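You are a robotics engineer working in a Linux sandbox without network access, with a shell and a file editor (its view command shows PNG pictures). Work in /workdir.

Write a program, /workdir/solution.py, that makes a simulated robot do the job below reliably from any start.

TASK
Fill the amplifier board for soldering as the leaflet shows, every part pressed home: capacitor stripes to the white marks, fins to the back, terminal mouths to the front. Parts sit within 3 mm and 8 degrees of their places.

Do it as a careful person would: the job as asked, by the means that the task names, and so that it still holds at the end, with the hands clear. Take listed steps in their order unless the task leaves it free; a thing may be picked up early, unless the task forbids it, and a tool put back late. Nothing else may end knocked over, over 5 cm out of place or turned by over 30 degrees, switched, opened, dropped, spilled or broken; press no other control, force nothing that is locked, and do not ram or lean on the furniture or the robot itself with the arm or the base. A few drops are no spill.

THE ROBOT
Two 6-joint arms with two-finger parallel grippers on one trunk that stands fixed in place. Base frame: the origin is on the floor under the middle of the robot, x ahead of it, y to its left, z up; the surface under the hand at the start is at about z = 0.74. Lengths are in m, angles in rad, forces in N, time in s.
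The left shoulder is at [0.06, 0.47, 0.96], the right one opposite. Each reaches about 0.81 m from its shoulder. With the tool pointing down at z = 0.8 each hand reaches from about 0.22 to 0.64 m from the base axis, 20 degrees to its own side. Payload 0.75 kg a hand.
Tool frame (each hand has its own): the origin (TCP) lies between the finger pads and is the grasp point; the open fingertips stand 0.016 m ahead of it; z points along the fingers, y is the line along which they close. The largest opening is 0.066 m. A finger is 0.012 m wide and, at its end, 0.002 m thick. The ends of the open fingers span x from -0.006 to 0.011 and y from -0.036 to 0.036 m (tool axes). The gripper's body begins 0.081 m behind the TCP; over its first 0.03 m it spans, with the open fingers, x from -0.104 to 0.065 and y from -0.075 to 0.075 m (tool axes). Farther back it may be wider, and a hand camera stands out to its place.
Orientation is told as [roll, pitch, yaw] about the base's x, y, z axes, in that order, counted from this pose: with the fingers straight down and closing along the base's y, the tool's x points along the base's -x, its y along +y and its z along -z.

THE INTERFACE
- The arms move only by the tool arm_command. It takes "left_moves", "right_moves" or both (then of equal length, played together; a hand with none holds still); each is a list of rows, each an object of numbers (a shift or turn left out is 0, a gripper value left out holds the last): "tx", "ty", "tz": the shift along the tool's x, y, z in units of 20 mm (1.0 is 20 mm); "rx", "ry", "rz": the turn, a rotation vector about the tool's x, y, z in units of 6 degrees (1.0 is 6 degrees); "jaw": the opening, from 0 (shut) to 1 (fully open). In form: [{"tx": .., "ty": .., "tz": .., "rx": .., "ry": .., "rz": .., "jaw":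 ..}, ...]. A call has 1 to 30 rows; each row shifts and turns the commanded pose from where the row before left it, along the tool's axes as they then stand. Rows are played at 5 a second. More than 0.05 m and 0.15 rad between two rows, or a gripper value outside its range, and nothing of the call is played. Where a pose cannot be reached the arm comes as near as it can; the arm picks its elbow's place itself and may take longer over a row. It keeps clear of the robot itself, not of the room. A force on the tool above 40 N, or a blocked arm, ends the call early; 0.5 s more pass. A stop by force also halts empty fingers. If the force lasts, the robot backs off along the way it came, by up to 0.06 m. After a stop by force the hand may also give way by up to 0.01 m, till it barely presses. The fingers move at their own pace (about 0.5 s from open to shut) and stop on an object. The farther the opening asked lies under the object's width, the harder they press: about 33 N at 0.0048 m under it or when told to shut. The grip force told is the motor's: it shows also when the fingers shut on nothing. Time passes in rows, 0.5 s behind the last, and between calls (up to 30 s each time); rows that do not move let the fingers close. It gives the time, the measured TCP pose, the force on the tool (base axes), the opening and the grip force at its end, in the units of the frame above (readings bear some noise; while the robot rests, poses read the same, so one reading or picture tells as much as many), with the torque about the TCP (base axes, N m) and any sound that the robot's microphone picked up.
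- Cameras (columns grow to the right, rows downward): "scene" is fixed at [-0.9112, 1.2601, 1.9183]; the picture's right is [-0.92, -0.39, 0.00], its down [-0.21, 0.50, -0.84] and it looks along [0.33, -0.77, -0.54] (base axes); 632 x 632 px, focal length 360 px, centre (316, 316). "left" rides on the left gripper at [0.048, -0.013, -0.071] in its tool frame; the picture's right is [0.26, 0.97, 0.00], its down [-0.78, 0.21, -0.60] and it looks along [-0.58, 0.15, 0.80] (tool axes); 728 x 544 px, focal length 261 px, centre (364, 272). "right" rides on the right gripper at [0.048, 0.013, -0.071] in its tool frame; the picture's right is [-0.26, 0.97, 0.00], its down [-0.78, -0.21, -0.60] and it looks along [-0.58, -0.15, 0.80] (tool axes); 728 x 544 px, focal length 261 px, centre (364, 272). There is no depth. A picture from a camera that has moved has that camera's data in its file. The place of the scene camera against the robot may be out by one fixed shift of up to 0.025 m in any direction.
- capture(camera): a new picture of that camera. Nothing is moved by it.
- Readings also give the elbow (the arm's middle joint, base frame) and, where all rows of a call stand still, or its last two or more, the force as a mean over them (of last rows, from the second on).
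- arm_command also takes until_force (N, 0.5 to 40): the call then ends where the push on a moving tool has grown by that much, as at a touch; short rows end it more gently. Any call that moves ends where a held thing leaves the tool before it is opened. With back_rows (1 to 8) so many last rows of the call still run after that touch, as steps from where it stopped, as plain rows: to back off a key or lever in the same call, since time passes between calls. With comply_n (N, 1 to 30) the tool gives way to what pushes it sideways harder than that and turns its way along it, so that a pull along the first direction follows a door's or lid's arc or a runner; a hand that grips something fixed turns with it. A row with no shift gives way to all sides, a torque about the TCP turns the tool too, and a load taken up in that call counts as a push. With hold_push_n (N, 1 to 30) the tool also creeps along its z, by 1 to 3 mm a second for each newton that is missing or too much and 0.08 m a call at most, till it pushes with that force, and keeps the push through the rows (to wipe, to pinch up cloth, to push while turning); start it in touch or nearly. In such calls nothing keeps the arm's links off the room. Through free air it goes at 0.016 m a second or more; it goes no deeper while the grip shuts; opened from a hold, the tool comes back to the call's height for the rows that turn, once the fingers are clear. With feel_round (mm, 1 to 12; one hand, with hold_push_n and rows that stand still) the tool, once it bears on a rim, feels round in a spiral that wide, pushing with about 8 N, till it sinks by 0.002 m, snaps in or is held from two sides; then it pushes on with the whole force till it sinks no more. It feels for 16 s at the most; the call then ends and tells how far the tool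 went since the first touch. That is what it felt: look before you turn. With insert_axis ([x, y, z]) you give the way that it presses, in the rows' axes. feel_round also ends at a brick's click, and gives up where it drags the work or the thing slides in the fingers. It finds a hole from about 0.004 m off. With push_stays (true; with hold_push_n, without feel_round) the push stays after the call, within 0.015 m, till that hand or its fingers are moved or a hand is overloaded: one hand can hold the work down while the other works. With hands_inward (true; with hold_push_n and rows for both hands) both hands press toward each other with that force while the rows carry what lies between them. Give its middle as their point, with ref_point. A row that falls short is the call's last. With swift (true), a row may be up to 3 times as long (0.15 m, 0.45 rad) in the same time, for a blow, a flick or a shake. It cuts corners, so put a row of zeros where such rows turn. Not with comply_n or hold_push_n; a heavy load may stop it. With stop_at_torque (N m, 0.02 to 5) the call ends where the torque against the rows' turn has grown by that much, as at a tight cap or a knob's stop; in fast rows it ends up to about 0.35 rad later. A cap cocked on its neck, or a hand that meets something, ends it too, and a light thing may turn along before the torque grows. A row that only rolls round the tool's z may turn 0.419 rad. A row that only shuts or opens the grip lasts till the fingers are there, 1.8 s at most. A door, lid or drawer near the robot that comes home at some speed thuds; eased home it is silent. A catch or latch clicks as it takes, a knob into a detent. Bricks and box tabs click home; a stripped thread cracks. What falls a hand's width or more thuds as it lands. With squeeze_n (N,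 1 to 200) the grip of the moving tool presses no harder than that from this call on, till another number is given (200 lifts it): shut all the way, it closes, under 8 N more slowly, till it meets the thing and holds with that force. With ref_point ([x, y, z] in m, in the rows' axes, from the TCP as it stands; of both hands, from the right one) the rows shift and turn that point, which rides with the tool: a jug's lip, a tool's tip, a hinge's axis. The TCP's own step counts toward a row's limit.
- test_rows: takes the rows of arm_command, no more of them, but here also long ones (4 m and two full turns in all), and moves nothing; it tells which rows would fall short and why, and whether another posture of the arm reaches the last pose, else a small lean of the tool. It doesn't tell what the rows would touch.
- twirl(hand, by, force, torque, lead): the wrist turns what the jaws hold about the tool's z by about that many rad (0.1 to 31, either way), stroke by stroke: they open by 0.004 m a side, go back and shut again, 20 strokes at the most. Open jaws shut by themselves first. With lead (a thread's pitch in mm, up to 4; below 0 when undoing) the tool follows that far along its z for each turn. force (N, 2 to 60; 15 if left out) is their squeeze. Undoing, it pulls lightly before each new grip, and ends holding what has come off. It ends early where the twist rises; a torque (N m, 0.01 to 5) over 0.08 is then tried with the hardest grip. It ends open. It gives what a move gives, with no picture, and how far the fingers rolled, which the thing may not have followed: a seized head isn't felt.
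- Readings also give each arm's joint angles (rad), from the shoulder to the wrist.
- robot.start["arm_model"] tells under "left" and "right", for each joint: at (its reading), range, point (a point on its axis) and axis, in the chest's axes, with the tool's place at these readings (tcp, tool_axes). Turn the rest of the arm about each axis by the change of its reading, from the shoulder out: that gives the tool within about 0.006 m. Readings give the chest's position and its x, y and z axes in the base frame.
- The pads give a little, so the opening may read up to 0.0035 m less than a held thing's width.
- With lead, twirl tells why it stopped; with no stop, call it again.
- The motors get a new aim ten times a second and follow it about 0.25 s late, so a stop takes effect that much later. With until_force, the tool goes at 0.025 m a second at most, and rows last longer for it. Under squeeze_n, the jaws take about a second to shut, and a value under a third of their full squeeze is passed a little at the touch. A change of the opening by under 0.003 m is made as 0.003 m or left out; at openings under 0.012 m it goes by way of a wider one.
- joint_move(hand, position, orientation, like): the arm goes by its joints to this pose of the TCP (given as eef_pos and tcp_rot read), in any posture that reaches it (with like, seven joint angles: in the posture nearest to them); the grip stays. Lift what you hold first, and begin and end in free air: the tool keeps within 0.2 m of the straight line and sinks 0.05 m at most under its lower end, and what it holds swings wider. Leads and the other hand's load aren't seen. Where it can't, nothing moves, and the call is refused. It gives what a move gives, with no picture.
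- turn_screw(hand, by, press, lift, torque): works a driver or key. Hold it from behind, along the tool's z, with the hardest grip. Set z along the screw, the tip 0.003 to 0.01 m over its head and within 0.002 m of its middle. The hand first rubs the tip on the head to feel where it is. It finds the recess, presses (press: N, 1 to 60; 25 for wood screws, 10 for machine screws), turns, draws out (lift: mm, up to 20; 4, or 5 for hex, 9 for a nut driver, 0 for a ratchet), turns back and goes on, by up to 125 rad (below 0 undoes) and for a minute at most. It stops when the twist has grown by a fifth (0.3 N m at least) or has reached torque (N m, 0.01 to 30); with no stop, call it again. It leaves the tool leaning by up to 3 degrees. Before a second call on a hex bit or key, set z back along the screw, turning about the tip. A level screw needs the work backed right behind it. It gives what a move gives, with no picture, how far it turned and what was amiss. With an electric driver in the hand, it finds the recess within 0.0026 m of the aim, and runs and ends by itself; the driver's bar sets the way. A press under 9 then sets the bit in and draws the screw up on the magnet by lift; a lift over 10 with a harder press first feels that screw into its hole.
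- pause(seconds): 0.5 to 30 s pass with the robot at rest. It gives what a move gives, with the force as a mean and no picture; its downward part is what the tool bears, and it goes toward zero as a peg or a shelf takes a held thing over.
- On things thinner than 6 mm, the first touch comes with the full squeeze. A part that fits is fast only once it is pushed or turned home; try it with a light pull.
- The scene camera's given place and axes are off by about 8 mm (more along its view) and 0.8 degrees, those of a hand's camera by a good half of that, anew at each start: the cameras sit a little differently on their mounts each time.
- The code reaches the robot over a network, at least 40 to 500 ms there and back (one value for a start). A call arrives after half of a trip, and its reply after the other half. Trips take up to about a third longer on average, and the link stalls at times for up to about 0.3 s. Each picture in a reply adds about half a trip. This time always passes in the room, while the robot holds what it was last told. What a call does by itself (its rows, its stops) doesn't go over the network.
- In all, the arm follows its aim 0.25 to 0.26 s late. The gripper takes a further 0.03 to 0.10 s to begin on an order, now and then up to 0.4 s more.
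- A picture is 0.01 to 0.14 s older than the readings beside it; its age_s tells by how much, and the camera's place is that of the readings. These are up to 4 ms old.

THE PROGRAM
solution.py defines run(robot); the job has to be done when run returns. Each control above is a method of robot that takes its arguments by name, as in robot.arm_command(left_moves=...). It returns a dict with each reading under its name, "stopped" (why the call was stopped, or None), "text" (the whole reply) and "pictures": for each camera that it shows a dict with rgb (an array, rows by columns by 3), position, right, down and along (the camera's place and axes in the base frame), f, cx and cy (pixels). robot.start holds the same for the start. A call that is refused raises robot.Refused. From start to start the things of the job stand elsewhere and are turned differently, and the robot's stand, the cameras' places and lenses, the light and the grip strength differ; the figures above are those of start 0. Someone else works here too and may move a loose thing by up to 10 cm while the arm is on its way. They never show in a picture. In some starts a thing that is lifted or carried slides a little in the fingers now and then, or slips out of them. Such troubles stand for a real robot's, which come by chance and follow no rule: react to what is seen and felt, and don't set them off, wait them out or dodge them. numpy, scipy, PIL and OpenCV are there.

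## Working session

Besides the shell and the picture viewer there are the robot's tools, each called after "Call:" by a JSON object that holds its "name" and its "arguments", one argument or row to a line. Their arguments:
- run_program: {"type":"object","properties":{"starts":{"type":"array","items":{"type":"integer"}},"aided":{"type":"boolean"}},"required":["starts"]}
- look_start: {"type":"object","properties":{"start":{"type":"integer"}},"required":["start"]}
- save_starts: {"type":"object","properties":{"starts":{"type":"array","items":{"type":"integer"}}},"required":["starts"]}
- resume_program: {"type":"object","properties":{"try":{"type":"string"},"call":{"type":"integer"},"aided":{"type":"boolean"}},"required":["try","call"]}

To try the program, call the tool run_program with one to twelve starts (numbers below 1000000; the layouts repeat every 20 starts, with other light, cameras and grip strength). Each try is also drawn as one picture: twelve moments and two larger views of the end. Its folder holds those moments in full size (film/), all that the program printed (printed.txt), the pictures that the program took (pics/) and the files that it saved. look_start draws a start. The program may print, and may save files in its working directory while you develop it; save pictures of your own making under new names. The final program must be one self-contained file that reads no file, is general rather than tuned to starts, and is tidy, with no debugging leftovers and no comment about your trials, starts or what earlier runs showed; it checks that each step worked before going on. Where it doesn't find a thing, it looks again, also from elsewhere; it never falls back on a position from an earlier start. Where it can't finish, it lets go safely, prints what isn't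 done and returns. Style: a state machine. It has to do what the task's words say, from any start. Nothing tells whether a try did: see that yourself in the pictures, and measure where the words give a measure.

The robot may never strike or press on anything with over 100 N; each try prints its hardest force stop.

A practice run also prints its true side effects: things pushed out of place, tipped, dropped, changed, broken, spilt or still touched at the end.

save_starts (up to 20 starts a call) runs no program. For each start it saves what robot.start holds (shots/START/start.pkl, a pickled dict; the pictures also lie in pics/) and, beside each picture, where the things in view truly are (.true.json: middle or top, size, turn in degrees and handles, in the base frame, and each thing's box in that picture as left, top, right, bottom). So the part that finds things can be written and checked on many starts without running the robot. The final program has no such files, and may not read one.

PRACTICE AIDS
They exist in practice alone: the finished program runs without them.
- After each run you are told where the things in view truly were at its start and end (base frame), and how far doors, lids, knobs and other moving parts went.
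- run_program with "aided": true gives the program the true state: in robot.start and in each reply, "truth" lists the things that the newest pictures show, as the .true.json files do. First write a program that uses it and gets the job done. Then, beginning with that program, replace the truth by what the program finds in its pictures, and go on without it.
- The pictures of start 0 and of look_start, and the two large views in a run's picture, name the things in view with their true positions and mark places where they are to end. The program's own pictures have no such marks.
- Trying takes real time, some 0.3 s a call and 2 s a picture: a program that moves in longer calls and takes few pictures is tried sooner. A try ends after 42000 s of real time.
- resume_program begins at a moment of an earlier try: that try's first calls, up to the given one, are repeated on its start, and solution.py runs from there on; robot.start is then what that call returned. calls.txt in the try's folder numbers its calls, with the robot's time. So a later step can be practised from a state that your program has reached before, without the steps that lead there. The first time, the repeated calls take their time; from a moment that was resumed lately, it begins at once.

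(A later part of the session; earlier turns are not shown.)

```bash
cd /workdir/dev && cat src/80_job.py src/70_hands.py
```

```text
# ---------------------------------------------------------------- the job

class State(Enum):
    SURVEY = auto()         # find the tray and the board, and learn how the arms truly move
    STOCK = auto()          # find the parts
    SEARCH = auto()         # find a part that has fallen
    CHOOSE = auto()         # plan the next carry
    EXAMINE = auto()        # make sure which way round a part stands
    APPROACH = auto()       # look at the part from close by
    GRASP = auto()
    CARRY = auto()
    SET_DOWN = auto()       # on the tray, for a new grip
    INSERT = auto()         # set the pins into their holes
    PRESS = auto()
    RELEASE = auto()
    PUSH = auto()           # with the fingertips, where the grip couldn't press the part home
    RECOVER = auto()
    LAY_DOWN = auto()       # let go of a part that no seat takes
    INSPECT = auto()
    FINISH = auto()
    DONE = auto()


class Job:
    """The state machine. Each state is the method of its name and returns the next state."""
    TRIES = 8           # failures after which a place is left as it is
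    PATIENCE = 25       # troubles without progress after which the job is given up
    STARTED = 4.2 * MM  # a part that stands no higher over its seat has its pins in the holes
    GRIP_FORCES, PUSH_FORCES = (5, 10, 14, 18, 22, 26), (5, 10, 15, 19, 23, 26, 29, 32)

    def __init__(self, robot):
        self.scene = Scene(robot)
        self.workers = [Worker(self.scene, arm) for arm in self.scene.arms]
        self.places = [Place(*place) for step in LEAFLET for place in step]
        self.place, self.worker, self.errand = self.places[0], self.workers[0], None
        self.missing = []       # the parts that are still to be searched for, as their kinds and their last known places
        self.stocktakes = self.inspections = self.troubles = 0

    def run(self):
        state = State.SURVEY
        while state is not State.DONE:
            try:
                state = getattr(self, state.name.lower())()
            except (Trouble, self.scene.robot.Refused, np.linalg.LinAlgError) as trouble:
                print(f"{state.name.lower()}: {trouble}")
                state = self.after_trouble(state)
        left = [place.kind.name for place in self.places if not place.home]
        print(f"Not pressed home: {', '.join(left)}." if left else "All parts are pressed home.")

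    def after_trouble(self, state):
        self.troubles += 1
        self.place.failures += state is not State.INSPECT
        if state is State.FINISH:
            return State.DONE
        if self.troubles < self.PATIENCE and state is not State.SURVEY:
            return State.RECOVER
        return State.LAY_DOWN if self.worker.held and state is not State.LAY_DOWN else State.FINISH

    def use(self, arm):
        """Make this arm the one at work; the other one stands by."""
        for worker in self.workers:
            if worker.arm is not arm:
                worker.stand_by()
        self.worker = self.workers[self.scene.arms.index(arm)]
        return self.worker

    def arms_from(self, point):
        """Both arms, the one nearer to a point first."""
        return sorted(self.scene.arms, key=lambda arm: np.linalg.norm(arm.shoulder - point))

    def loose_parts(self, kind):
        seated = [place.part for place in self.places]
        return [part for part in self.scene.parts if part.kind is kind and part not in seated]

    def open_places(self):
        return [place for place in self.places if not place.home and place.failures < self.TRIES]

    def forget(self, part):
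        """A part isn't where it was thought to be."""
        self.scene.parts.remove(part)
        self.missing.append((part.kind, part.where[:3, 3]))
        for place in self.places:
            if place.part is part:
                place.part, place.home = None, False

    # finding things

    def survey(self):
        scene = self.scene
        for arm in scene.arms:
            worker, side = self.use(arm), arm.side
            worker.find_fixtures()
            for x, y, z, heading, lean, opening in ((-15, 200, 150, 0, 10, 66), (-45, 100, 120, -25, 20, 40), (-5, 0, 120, -40, 42, 20),
                                                    (-85, 30, 120, -50, 20, 66), (-45, 140, 120, -90, 0, 66), (-15, 280, 120, 60, 0, 40)):
                if worker.visit(scene.tray.frame, mm(x, side * y, z), side * heading, lean, opening * MM):
                    scene.look(arm, fingers=True)
        scene.calibration.settle()
        return State.STOCK

    def stock(self):
        scene = self.scene
        x, y, heading = ((0, 0, 0), (-20, 35, 15), (15, -30, -20))[self.stocktakes % 3]
        self.stocktakes += 1
        found = []
        for arm in sorted(scene.arms, key=lambda arm: arm is not self.worker.arm):
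            worker, side, views = self.use(arm), arm.side, []
            for row, along in ((-100, 315), (-40, 315), (20, 315), (20, 245), (-40, 245), (-100, 245), (-120, 60)):
                if worker.visit(scene.tray.frame, mm(row + x, side * (along + y), 103), side * heading):
                    views.append(worker.look())
            found += scene.find_parts(views, side)
        scene.take_stock(found)
        if self.stocktakes > 1 and scene.lacking(self.place.kind) > 0:
            self.missing.append((self.place.kind, self.worker.arm.tool[:3, 3]))
        return State.CHOOSE

    def search(self):
        """Look the tray over, one half after the other, and go round whatever doesn't belong there."""
        scene, (kind, last_seen), views, checked = self.scene, self.missing.pop(), [], []
        for arm, least in zip(self.arms_from(last_seen), (0.1, 0.03)):
            views += self.use(arm).look_over_tray()
            for point in suspects(scene, views, least):
                if all(np.linalg.norm(point - other) > 10 * MM for other in checked):
                    checked.append(point)
                    where = find_fallen(scene, self.use(self.arms_from(point)[0]).look_round(point), kind, point)
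                    if where is not None:
                        self.adopt(kind, where)
                        return State.CHOOSE
        return State.CHOOSE

    def adopt(self, kind, where):
        """Note a part that was found again. It has fallen, unless it stands in a slot or in its holes."""
        scene = self.scene
        in_slot = kind is not FUSE and where[2, 2] > np.cos(5 * DEG) and (inv(scene.tray.frame) @ where)[2, 3] < (Tray.TOP + 2) * MM
        free = (place for place in self.places if place.kind is kind and place.part is None)
        place = next((place for place in free if place.height_of(inv(scene.board.frame) @ where) < self.STARTED), None)
        if place:
            place.part = Part(kind, scene.board, where, SURE)
        scene.parts.append(place.part if place else Part(kind, scene.tray, where, fallen=not in_slot))

    def look_closely(self, part, doubt=STANDING):
        """Look at a part from the front until it is seen and its way round is sure. Returns whether it is seen."""
        worker = self.use(self.arms_from(part.where[:3, 3])[0])
        seen = False
        for x, y, heading in ((-15, 0, 0), (-40, 20, -20), (-5, -20, 25)):
            if worker.visit(pose(part.where[:3, 3]), mm(x, y * worker.arm.side, 75), heading * worker.arm.side, 20):
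                seen |= worker.spot(part, doubt)
            if seen and not part.in_doubt:
                break
        return seen

    def examine(self):
        part = self.errand.part
        if not self.look_closely(part):
            self.forget(part)
            raise Trouble(f"the {part.kind.name} isn't where it was")
        if part.in_doubt:
            raise Trouble(f"it isn't clear which way round the {part.kind.name} stands")
        return State.CHOOSE

    # one part's way

    def choose(self):
        if self.missing:
            return State.SEARCH
        if not self.open_places():
            return State.INSPECT
        place = self.place = self.open_places()[0]
        if place.part:
            return State.PUSH
        parts = self.loose_parts(place.kind)
        places = [other for other in self.open_places() if other.kind is place.kind and other.part is None]
        plans = [Rescuer(self.scene, part).plan for part in parts if part.fallen]
        plans.append(partial(next_errand, self.scene, places, [part for part in parts if not part.fallen]))
        if place.failures >= self.TRIES / 2:        # a fallen part comes first, but it mustn't use up the tries of this place
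            plans.reverse()
        self.errand = next(filter(None, (plan() for plan in plans)), None)
        if self.errand is None:
            place.failures += 3
            return State.STOCK if self.scene.lacking(place.kind) > 0 else State.CHOOSE
        return State.EXAMINE if self.errand.part.in_doubt else State.APPROACH

    def approach(self):
        part, grip, worker = self.errand.part, self.errand.grip, self.use(self.errand.arm)
        planned = apply(part.where, part.kind.middle)
        worker.travel(raised(part.where @ grip.tool, self.hover()), self.planner().widest_opening(worker.arm, grip))
        seen = worker.spot(part, LEANING if part.fallen else STANDING) or self.look_closely(part)
        if not seen or part.fallen and np.linalg.norm(apply(part.where, part.kind.middle) - planned) > 3 * MM:      # it may have rolled on
            self.forget(part)
            raise Trouble(f"the {part.kind.name} isn't where it was")
        step = difference(raised(part.where @ grip.tool, self.hover()), worker.arm.tool)
        if np.linalg.norm(step[:3]) > 20 * MM or np.linalg.norm(step[3:]) > 10 * DEG or part.in_doubt:
            self.place.failures += 1
            return State.CHOOSE
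        return State.GRASP

    def planner(self):
        return Planner(self.scene, self.errand.part)

    def hover(self):
        return self.planner().hover(self.errand.grip)

    def grasp(self):
        part, grip, worker, arm = self.errand.part, self.errand.grip, self.worker, self.errand.arm
        part.failed_grips.append(grip)      # until it has worked
        goal, top = part.where @ grip.tool, part.top_over(apply(grip.tool, Hand.PAD))
        worker.trim(raised(goal, top + 19 * MM), Hand.PAD, 1.5 * MM, 4 * MM)
        if top > 8 * MM:
            worker.go(raised(goal, top - 4 * MM), 6 * MM)
            if worker.miss(goal, Hand.PAD)[2] > top + 2 * MM:
                raise Trouble(f"a finger stands on the {part.kind.name}")
        worker.go(goal, 6 * MM)
        miss = worker.trim(goal, Hand.PAD, 1.0 * MM, 1.5 * MM)
        if np.hypot(*miss[:2]) > 2.5 * MM or miss[2] > 3 * MM:
            raise Trouble(f"the fingers don't get down to the {part.kind.name}")
        arm.play([], 0, still=1)
        if not -5 * MM < arm.gap - grip.width < 2 * MM or arm.gap < 2 * MM:
            raise Trouble(f"the fingers don't hold the {part.kind.name} as planned")
        worker.gap_at_grasp = max(arm.gap, grip.width - 1.4 * MM)
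        part.give(arm, part.where)
        part.relative[1, 3] -= apply(part.relative, apply(grip.tool, Hand.PAD))[1]      # the fingers have centred it
        if part is self.place.part:
            return State.PRESS
        worker.doubt_hold(0.8 * MM, 2 * DEG)
        worker.rise(12 * MM, 4 * MM)
        worker.rise(self.hover() - 12 * MM)
        self.check_grip()
        return State.CARRY

    def true_grip(self):
        return Grip(inv(self.errand.part.relative), self.errand.arm.gap + 1 * MM)

    def check_grip(self):
        """Look how the part is held. For the board it has to be seen, and held so that the hand has room there."""
        errand = self.errand
        seen = self.worker.check_held()
        if errand.fixture is self.scene.board and not seen:
            raise Trouble(f"the {errand.part.kind.name} isn't seen between the fingers")
        tight = errand.fixture is self.scene.board and errand.part.kind is not FUSE
        if self.planner().room(errand.arm, self.true_grip(), errand.goal) < (-0.5 if tight else -3) * MM:
            raise Trouble(f"the {errand.part.kind.name} is held so that the hand has no room at its seat")

    def carry(self):
        errand = self.errand
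        self.worker.travel(raised(errand.goal @ inv(errand.part.relative), self.hover()))
        self.check_grip()
        return State.INSERT if errand.fixture is self.scene.board else State.SET_DOWN

    def land(self, aim, leeway):
        """Look at the part just over its seat, twice where its hold is in doubt, and land it in the pose that aim() gives."""
        errand, worker = self.errand, self.worker
        for height in mm(12, 20, 12):
            worker.go(raised(aim() @ inv(errand.part.relative), errand.part.kind.depth + height), 8 * MM)
            self.check_grip()
            if len(worker.views) > 1:
                break
        worker.land_held(aim(), leeway)

    def set_down(self):
        errand, part = self.errand, self.errand.part
        rest, lying = errand.seat.copy(), errand.seat[2, 2] < 0.5
        rest[0, 3] = max(rest[0, 3], Tray.FRONT * MM)
        for low_enough in mm(2.5, 2.5, 3, 3.5, 4) * (2 if lying or part.kind is FUSE else 1):
            self.land(lambda: errand.goal, mm(0.8, 0.8) if lying else mm(0.65, 3))
            if self.worker.sink(errand.fixture.frame @ rest) < low_enough:
                part.give(errand.fixture, errand.fixture.frame @ rest)
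                part.set_downs += 1
                if part.fallen and not lying:
                    part.fallen, part.facing, part.set_downs = False, 0.0, 0
                return State.RELEASE
            self.worker.doubt_hold(1.5 * MM, 3 * DEG)
        raise Trouble(f"the {part.kind.name} doesn't go into its slot")

    def landing(self):
        """The pose that this try's landing aims at. A fuse comes down one end first, short of that clip's end stop."""
        errand, tool = self.errand, self.errand.arm.tool
        closing = unit(tool[:3, 1] * (1, 1, 0))
        if errand.part.kind is not FUSE:
            return pose(errand.part.kind.landings[errand.landings] @ (np.cross(closing, EZ), closing)) @ errand.goal
        slope = errand.part.where[2, 1]
        high = np.sign(slope if abs(slope) > 3 * DEG else errand.goal[:3, 1] @ tool[:3, 2])
        tilted = pose(mm(0, -18.2 * high, 0), rot(high * np.clip(abs(slope), 6 * DEG, 9 * DEG) * EX)) @ pose(mm(0, 18.8 * high, 0))
        return pose(self.place.offset) @ errand.goal @ tilted

    def insert(self):
        errand = self.errand
        if errand.landings == len(errand.part.kind.landings):
            errand.part.facing = 0.0
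            raise Trouble(f"the {errand.part.kind.name} doesn't go in")
        self.land(self.landing, errand.part.kind.leeway)
        return State.PRESS

    def slide_fuse(self):
        """Slide the fuse's low end against its stop. Returns the seat as it is felt, and the way toward that stop."""
        part, goal = self.errand.part, self.errand.goal
< truncated lines 297-454 >
...MM          # kept to all things on the way
    GRIP_MOMENT = 0.04      # N m that a part bears without swinging between the fingers

    def __init__(self, scene, arm):
        self.scene, self.arm, self.gap_at_grasp, self.strained = scene, arm, 0.0, False
        self.hold, self.views = None, []        # how the part was thought to be held, with its doubt, and the views of it since

    @property
    def held(self):
        return next((part for part in self.scene.parts if part.holder is self.arm), None)

    def travel(self, goal, opening=None, obstacles=None):
        """Go to a pose in free air, over whatever stands between."""
        arm, part = self.arm, self.held
        end = arm.posture(goal)
        if end is None:
            raise Trouble("a pose is out of reach")
        points = Hand.points(arm.mount, max(arm.gap, opening or 0))
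        if part:
            points = np.vstack([points, apply(part.relative, part.kind.skin)])
        obstacles = obstacles or self.scene.obstacles(part)
        for lift in (0, 0.05, 0.1, 0.16, 0.24):
            rise = lift * np.eye(6)[1]
            path = arm.sweep(arm.joints - rise, end - rise)
            if all(clearance(apply(arm.tool_at(joints), points), obstacles, self.ROOM) >= self.ROOM for joints in path[:-1]):
                break
        if lift:
            path = arm.sweep(arm.joints, arm.joints - rise) + path + arm.sweep(end - rise, end)
        if not arm.follow(path, opening, still=2):
            raise Trouble("the arm was stopped on its way")
        if np.linalg.norm(self.miss(goal, Hand.PAD)) > 15 * MM and not arm.touches():       # the robot's aim has parted from the one kept here
            arm.aim = arm.aim + arm.joints - end
            self.go(goal)

    def visit(self, frame, place, heading=0, lean=0, opening=Hand.OPENING):
        """Bring the hand to a place in a frame, leaning further if its reach asks for that. Returns whether it got there."""
        goals = (frame @ pose(place, hand_axes(heading, lean + more)) for more in (0, 10, -10, 20, 30))
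        goal = next((goal for goal in goals if self.arm.posture(goal) is not None), None)
        if goal is not None:
            self.travel(goal, None if self.held else opening)
        return goal is not None

    def look_over_tray(self):
        """Pictures of all that lies on this arm's half of the tray, behind the board and on the bench in front."""
        side = self.arm.side
        lookouts = ((-230, 320, 130, 0, 0), (-120, 340, 130, 10, 0), (-10, 340, 130, 10, 10), (60, 260, 130, -10, 25), (-50, 230, 130, -20, 0),
                    (-150, 190, 130, 0, 0), (-230, 120, 130, -10, 0), (-140, 70, 130, -10, 0), (-30, 110, 160, -20, 10), (20, 20, 160, -30, 25),
                    (70, 190, 140, -75, 15))
        return [self.look() for x, y, z, heading, lean in lookouts if self.visit(self.scene.tray.frame, mm(x, side * y, z), side * heading, lean)]

    def look_round(self, point):
        """Pictures of a thing at this point from all sides that the arm can get to, each from as near as there is room."""
        arm, views, obstacles = self.arm, [], self.scene.obstacles() + [(pose(point), [Rod(25, -10, 20)])]
        ahead = np.degrees(np.arctan2(*(point - arm.shoulder)[1::-1]))
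        for heading, lean in ((0, 0), (-80, 25), (-40, 38), (0, 42), (40, 38), (80, 25), (150, -35)):
            goals = (pose(point, rot(ahead * DEG * EZ) @ rot(-more * DEG * EY) @ hand_axes(heading, lean)) @ pose(-distance * EZ)
                     for distance in mm(60, 80, 105, 135) for more in (0, 12, 25))
            goal = next((goal for goal in goals if arm.posture(goal) is not None and
                         clearance(apply(goal, Hand.points(arm.mount, Hand.OPENING)), obstacles) > self.ROOM), None)
            if goal is not None:
                self.travel(goal, Hand.OPENING, obstacles)
                views.append(self.look())
        return views

    def stand_by(self):
        """Get out of the other arm's way, well above the bench."""
        place = np.array([0.38, 0.42 * self.arm.side, BENCH + 0.26])
        if np.linalg.norm(self.arm.tool[:3, 3] - place) > 0.05:
            self.visit(np.eye(4), place)

    def find_fixtures(self):
        side = self.arm.side
        lookouts = ((0.47, 0.15, -20), (0.40, 0.05, -10), (0.45, 0.3, -35), (0.5, 0.0, 0), (0.35, 0.2, 10))
        if not any(self.visit(np.eye(4), (x, side * y, BENCH + 0.26), side * heading, 25) and self.scene.survey(self.arm) for x, y, heading in lookouts):
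            raise Trouble("the tray and the board aren't found")

    def get_clear(self):
        """Rise until the fingers are over all things."""
        height = min(Board.LEVEL + 75 * MM - self.arm.tool[2, 3], 60 * MM)
        if height > 0:
            self.rise(height)

    def go(self, goal, stride=20 * MM, learn=True):
        """Go straight to a pose."""
        path = self.arm.line(goal, stride)
        if path is None:
            raise Trouble("a pose is out of reach")
        if not self.arm.follow(path, learn=learn):
            raise Trouble("the arm was stopped")

    def rise(self, height, stride=8 * MM):
        """Go straight up; at the end of the arm's reach, by the shoulder alone."""
        arm = self.arm
        path = arm.line(raised(arm.tool, height), stride) or arm.sweep(arm.joints, arm.joints - 1.7 * height * np.eye(6)[1])
        if not arm.follow(path, learn=False):
            raise Trouble("the arm was stopped as it rose")

    def miss(self, goal, point):
        """How far a point of the tool is from where it is in the goal's pose."""
        return apply(self.arm.tool, point) - apply(goal, point)

    def trim(self, goal, point, across, along, tries=6):
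        """Move until a point of the tool is within so much of its goal sideways, and no more than so much over it. Returns what is left."""
        for _ in range(tries):
            miss = self.miss(goal, point)
            if np.hypot(*miss[:2]) < across and miss[2] < along or self.arm.touches():
                break
            level = raised(goal, miss[2]) if miss[2] < along else goal
            if np.linalg.norm(self.miss(level, point)) > 6 * MM:
                self.go(level)
            elif not self.arm.follow([self.arm.creep(level, point)]):
                raise Trouble("the arm was stopped")
        return self.miss(goal, point)

    def look(self):
        view = self.scene.look(self.arm)
        if self.scene.tray.lost or self.scene.board.lost:
            raise Trouble("the tray or the board isn't where it was")
        return view

    def spot(self, part, doubt=STANDING):
        return self.scene.spot([self.look()], part, doubt)

    def doubt_hold(self, slide, pivot):
        """Measure anew how the part is held; it may have slid and swung by about so much."""
        self.hold, self.views = self.swung(0, slide, pivot), []

    def swung(self, angle, slide, pivot):
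        """The held part's pose in the hand after a swing about the closing line, and a doubt of it."""
        part = self.held
        relative = pose(Hand.PAD, rot(angle * EY)) @ pose(-Hand.PAD) @ part.relative
        slope = both(relative[:3, :3].T) @ lever(relative[:3, 3] - Hand.PAD)
        doubt = slope @ spread((slide, 0.4 * MM, slide), (1.5 * DEG, pivot, 1.5 * DEG)) @ slope.T + part.fallen * spread(0.4 * MM, 2 * DEG)
        may_have_rolled = part.kind.round and (part.fallen or self.strained)
        return relative, doubt + may_have_rolled * spread(0, 8 * DEG * EZ)

    def fit_held(self, views, hold):
        """Fit the held part to views with different backgrounds. Returns how well the last view agrees with its pose, and that pose."""
        part, (relative, doubt) = self.held, hold
        for view in views:
            view.camera = self.arm.tool @ self.arm.mount
        frame = self.scene.fit_part(views, part.kind, self.arm.tool @ relative, doubt, part, alike=True).frame
        return self.scene.fit_part(views[-1:], part.kind, frame, spread(0.1 * MM, 0.3 * DEG), part).agreement, frame

    def check_held(self):
        """Look how the part lies between the fingers. Returns whether it is seen."""
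        arm, part = self.arm, self.held
        if arm.gap < 2 * MM:
            raise Trouble(f"the {part.kind.name} has left the fingers")
        if arm.gap < self.gap_at_grasp - 1.0 * MM and not part.kind.round:
            self.lay_flat(part)
            self.doubt_hold(2 * MM, 5 * DEG)
        view = self.look()
        agreement, frame = self.fit_held(self.views[-3:] + [view], self.hold)
        if agreement < 0.55 or self.strained:        # it may have slid
            holds = [self.swung(angle * DEG, 3 * MM, 5 * DEG) for angle in (0, -9, 9, -18, 18)]
            better, slid, hold = max((self.fit_held([view], hold) + (hold,) for hold in holds), key=lambda each: each[0])
            if better > agreement + 0.09:
                agreement, frame, self.hold, self.views = better, slid, hold, []
        self.strained = False
        if agreement > SEEN:
            self.views.append(view)
            part.give(arm, frame)
        return agreement > SEEN

    def lay_flat(self, part):
        """The fingers have closed further, so the part has turned between them until its sides lie on the pads."""
        heading, middle, *_ = min(part.kind.holds[:2], key=lambda hold: abs(hold[2] * MM - self.arm.gap - 1 * MM))
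        closing, middle = part.relative[1, :3], pose(mm(*middle, 0))
        turn = (np.arctan2(-closing[0], closing[1]) - heading * DEG + np.pi / 2) % np.pi - np.pi / 2
        part.relative = part.relative @ middle @ pose(axes=rot(turn * EZ)) @ inv(middle)
        self.gap_at_grasp = self.arm.gap

    def land(self, tool, point, height, leeway):
        """Lower a point of the tool to a height over its place in a pose, aiming off by how it missed before.

        leeway holds the misses that are allowed, as two vectors in its columns.
        """
        aim = tool
        for attempt in range(12):
            self.trim(raised(aim, height + 8 * MM), point, 0.8 * MM, 2.5 * MM, 4)
            self.go(raised(aim, height), 4 * MM, learn=False)
            miss = self.miss(tool, point) * (1, 1, 0)
            if np.linalg.norm(np.linalg.pinv(leeway) @ miss) < 1 + 0.07 * attempt:
                return
            aim = pose(-0.45 * np.clip(miss, -1.5 * MM, 1.5 * MM)) @ aim
            self.go(raised(aim, height + 11 * MM), learn=False)
        raise Trouble("the hand can't be brought down where it is wanted")

    def land_held(self, goal, leeway):
        """Lower the held part until its feet touch, within a leeway along the x and y of its goal."""
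        part = self.held
        self.land(goal @ inv(part.relative), apply(part.relative, part.kind.feet.mean(0)), part.kind.depth - 2 * MM, goal[:3, :2] * leeway)

    def sink(self, goal):
        """Lower the landed part onto a seat that takes no force. Returns the height that it was left at."""
        tool = goal @ inv(self.held.relative)
        self.go(raised(tool, -2 * MM), 3 * MM, learn=False)
        if self.miss(tool, Hand.PAD)[2] > 0:
            self.go(raised(tool, -3 * MM), 3 * MM, learn=False)
        return self.miss(tool, Hand.PAD)[2]

    def slide(self, way):
        """Slide the landed part a little way, bearing on it lightly, until it meets something."""
        arm, start = self.arm, apply(self.arm.tool, Hand.PAD)
        for force in (1, 2, 3, 4):
            arm.press(np.zeros(3), force * way - 1.0 * EZ, apply(arm.tool, Hand.PAD), 2)
            if (apply(arm.tool, Hand.PAD) - start) @ way > 1.5 * MM:
                break

    def pressing(self, tool, point, forces, drag, feet=None):
        """Press a point of the tool down ever harder. After each step, yields the force and the point's height over its place in a pose.

        The point is kept over that place, which moves by drag once it bears on the part. A held part can swing about
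        the fingers' closing line, so the hand is braced where it overhangs the part's feet.
        """
        arm, ahead, start = self.arm, unit(np.cross(tool[:3, 1], EZ)), apply(tool, point)
        overhang, tall = (0, 1) if feet is None else (np.clip(0, min((feet - start) @ ahead), max((feet - start) @ ahead)), (start - feet[0])[2])
        rest, bias, forces, waits = start, 0.0, list(forces), 3
        while forces:
            miss = apply(arm.tool, point) - rest
            bias = np.clip(bias - 700 * np.sign(miss @ ahead) * max(abs(miss @ ahead) - 0.5 * MM, 0), -3, 3)
            brace = np.sign(overhang) * max(forces[0] * abs(overhang) - self.GRIP_MOMENT, 0) / tall
            shift = -np.r_[1.2 * miss[:2], np.clip(miss[2], 0, 2 * MM)]
            if not arm.press(shift, (brace + bias) * ahead - forces[0] * EZ, rest + miss, 2):
                return
            rest = start + drag
            miss = apply(arm.tool, point) - rest
            yield forces[0], miss[2]
            if np.hypot(*miss[:2]) > 3 * MM + np.linalg.norm(drag) or arm.force[2] > 34:
                return
            if abs(miss @ ahead) > 1.5 * MM and waits:
                waits -= 1
            else:
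                forces.pop(0)

    def press(self, goal, forces, drag, done):
        """Press the landed part until done() holds, or it stands on its pins, or the fingers slide on it. Returns whether it gave way."""
        part, heights, blocked = self.held, [], True
        for force, height in self.pressing(goal @ inv(part.relative), Hand.PAD, forces, drag, apply(goal, part.kind.feet)):
            heights.append(height)
            blocked = height > part.kind.depth / 2 and heights[0] - height < 0.09 * MM * max(force - forces[0], 5)
            if done() or blocked and force > forces[0] or height < -2.5 * MM:
                break
        self.ease()
        return not blocked

    def sticks(self):
        """Whether the held part withstands a light pull."""
        start = self.arm.tool
        self.rise(10 * MM, 3 * MM)
        stuck = self.miss(start, Hand.PAD)[2] < 2.5 * MM
        if stuck:
            self.ease()
        return stuck

    def push(self, tool, forces, aside, done):
        """Push a part whose top leans aside with the fingertips, which are to end at this pose, until done() holds. Returns the last force."""
        force, start = 0, pose(0.6 * aside) @ tool
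        self.land(start, Hand.TIP, 0.5 * MM, np.eye(3, 2) * 1.1 * MM)
        for force, height in self.pressing(start, Hand.TIP, forces, -0.6 * aside):
            if done() or height < -4 * MM:
                break
        self.ease()
        return force

    def ease(self):
        """Stop pressing; the board may have crept meanwhile."""
        self.arm.press(np.zeros(3), -1e-6 * EZ, apply(self.arm.tool, Hand.PAD), 2)
        self.scene.board.doubt(1 * MM, 0.3 * DEG)
        self.strained = True

    def open(self):
        self.arm.play([], max(self.arm.gap + PLAY_ROUND_PART + 1 * MM, 14 * MM), still=1)
```

View /tmp/m.png

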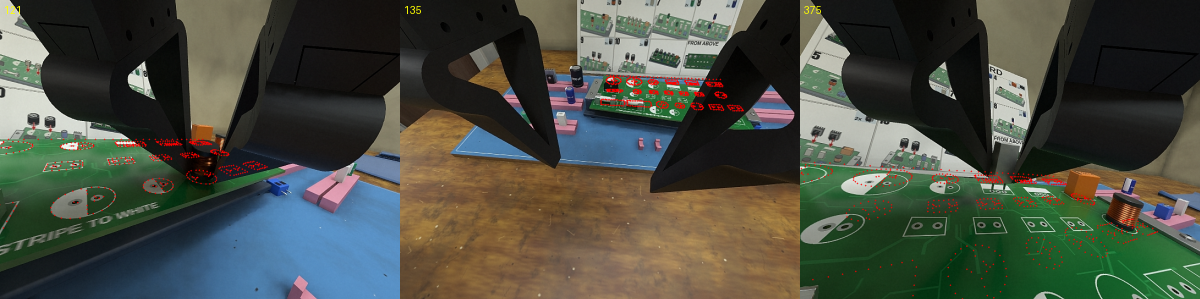

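```bash
cd /workdir/dev && sed -n 295,443p src/80_job.py; sed -n 1,12p src/70_hands.py
```

```text
        """Slide the fuse's low end against its stop. Returns the seat as it is felt, and the way toward that stop."""
        part, goal = self.errand.part, self.errand.goal
        way = -np.sign(part.where[2, 1]) * goal[:3, 1]
        self.worker.slide(way)
        middle = apply(part.where, 5 * MM * EZ)
        part.give(self.errand.arm, pose(middle - 5 * MM * EZ, goal[:3, :3]))       # it will swing level
        return pose(way * ((middle - goal[:3, 3]) @ way)) @ goal, way

    def press(self):
        """Press the part in between the fingers."""
        errand, worker, place, board = self.errand, self.worker, self.place, self.scene.board
        part, arm = errand.part, errand.arm
        forces = [force for force in self.GRIP_FORCES if force <= errand.grip.firmness]
        arm.sounds = ""
        goal, way = self.slide_fuse() if part.kind is FUSE else (self.landing(), np.zeros(3))
        gave_way = worker.press(goal, forces, 1.2 * MM * way, arm.snapped)
        errand.landings += 1
        if not arm.snapped():
            part.give(arm, raised(part.where, max(1 * MM - (inv(errand.goal) @ part.where)[2, 3], 0)))     # the fingers may have slid down on it
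            worker.doubt_hold(2 * MM, 4 * DEG)
            seen, relative = worker.check_held(), inv(board.frame) @ part.where
            if part.kind is FUSE and abs(relative[2, 1]) > 4.5 * DEG:      # one end lies on its stop
                place.offset -= 0.45 * MM * np.sign(relative[2, 1]) * part.where[:3, 1] * (1, 1, 0)
            elif gave_way and (seen and place.height_of(relative) < self.STARTED or worker.sticks()):
                place.part = part
        if arm.snapped():
            self.note_home(part, errand.seat)
        elif place.part is part:
            place.failures += 1
            part.give(board, part.where)
        return State.RELEASE if place.part is part else State.INSERT

    def note_home(self, part, seat):
        self.place.part, self.place.home, self.troubles = part, True, 0
        part.give(self.scene.board, self.scene.board.frame @ seat)

    def release(self):
        part, worker = self.errand.part, self.worker
        part.failed_grips.clear()
        worker.open()
        worker.rise(self.hover())
        self.check_standing(part, LEANING if self.place.part is part else STANDING)
        return State.CHOOSE

    def check_standing(self, part, doubt):
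        """Look whether a part stands where it was left."""
        if not self.worker.spot(part, doubt) and not self.look_closely(part, doubt) and not self.place.home:
            self.forget(part)
            raise Trouble(f"the {part.kind.name} isn't seen where it was left")

    def push(self):
        """Push a part home that stands in its holes: by turns with the fingertips on its top and with a new grip."""
        place, part, board = self.place, self.place.part, self.scene.board
        seat, by_grip = place.seat_for(part.relative), place.pushes % 3 == (0 if part.kind is TRANSISTOR else 2)
        place.pushes += 1
        if by_grip and part.kind is FUSE:       # it has to be lifted off the end stop
            place.part = None
            return State.CHOOSE
        goal, planner = board.frame @ seat, Planner(self.scene, part)
        options = planner.options(upright_grips(part.kind) if by_grip else pushes(part.kind), [goal], PRESS_SPARE)
        if not options:
            raise Trouble(f"the fingers can't get at the {part.kind.name}")
        _, arm, grip, _ = options[min(2 * (place.pushes - 1), len(options) - 1)]
        self.errand, worker = Errand(part, arm, grip, board, seat), self.use(arm)
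        worker.travel(raised(goal @ grip.tool, self.hover()), planner.widest_opening(arm, grip) if by_grip else grip.opening)
        self.check_standing(part, LEANING)
        if by_grip:
            part.give(board, raised(goal, np.clip((inv(goal) @ part.where)[2, 3], 0, part.kind.depth)))        # the fingers will set it upright
            return State.GRASP
        arm.sounds = ""
        force = worker.push(goal @ grip.tool, self.PUSH_FORCES, (apply(part.where, part.kind.top) - apply(goal, part.kind.top)) * (1, 1, 0), arm.snapped)
        worker.rise(self.hover())
        if arm.snapped():
            self.note_home(part, seat)
        self.check_standing(part, LEANING)
        if not place.home and (force < 26 or place.height_of(part.relative) > 0.8 * MM):
            raise Trouble(f"the {part.kind.name} isn't home")
        self.note_home(part, seat)
        return State.CHOOSE

    # when things go wrong

    def recover(self):
        """Get clear, find the tray and the board again if they are lost, and bring a held part back to the tray."""
        worker, scene = self.worker, self.scene
        worker.arm.play([], still=2)
        if worker.held and worker.arm.gap < 2 * MM:
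            self.forget(worker.held)
        if worker.held and worker.held is self.place.part:      # pulling it out would tear the board from its holder
            worker.held.give(scene.board, worker.held.where)
        if not worker.held:
            worker.open()
        worker.get_clear()
        if scene.tray.lost or scene.board.lost:
            worker.find_fixtures()
        if not worker.held:
            return State.CHOOSE
        if self.place.failures > self.TRIES + 2:
            return State.LAY_DOWN
        errand = Planner(scene, worker.held).way_back(worker.arm, self.true_grip())
        self.errand = errand or self.errand
        return State.CARRY if errand else State.LAY_DOWN

    def lay_down(self):
        """Lower the held part onto a bare stretch of the tray and let go."""
        worker, tray = self.worker, self.scene.tray.frame
        part, arm = worker.held, worker.arm
        if not worker.visit(tray, mm(-115, arm.side * 130, 90)):
            raise Trouble("there is no place to lay the part down")
        lowest = min(apply(part.where, part.kind.skin)[:, 2].min(), apply(arm.tool, Hand.TIP)[2])
        worker.rise(tray[2, 3] - lowest)
        self.forget(part)
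        worker.open()
        worker.get_clear()
        return State.CHOOSE if self.troubles < self.PATIENCE else State.FINISH

    # the end

    def inspect(self):
        """Look the board over; what isn't seen home is taken up again."""
        scene, views = self.scene, []
        self.inspections += 1
        if self.inspections > 3:
            return State.FINISH
        for arm in sorted(scene.arms, key=lambda arm: arm is not self.worker.arm):
            worker = self.use(arm)
            for x, y, heading in ((-50, 120, 0), (10, 100, -20), (-40, 40, -20)):
                if worker.visit(scene.board.frame, mm(x, arm.side * y, 85), arm.side * heading, 20):
                    views.append(worker.look())
        for place in self.places:
            part = place.part
            if self.inspections == 1:       # a second chance, now that the tray is clear
                place.failures = min(place.failures, self.TRIES // 2)
            if part and not (scene.spot(scene.nearest_views(views, part.where), part, LEANING) and place.height_of(part.relative) < 2.5 * MM):
                part.give(scene.board, scene.board.frame @ place.seat_for(part.relative))
                if not self.look_closely(part, LEANING):
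                    self.forget(part)
                elif place.height_of(part.relative) > 2.5 * MM:
                    place.home = False
        return State.CHOOSE if self.open_places() else State.FINISH

    def finish(self):
        for worker in self.workers:
            worker.stand_by()
        return State.DONE


def run(robot):
    Job(robot).run()


# ---------------------------------------------------------------- moving among the things

class Trouble(Exception):
    """A step didn't work."""


class Worker:
    """The moves of one arm among the things on the bench."""
    ROOM = 15 * MM          # kept to all things on the way
    GRIP_MOMENT = 0.04      # N m that a part bears without swinging between the fingers
```

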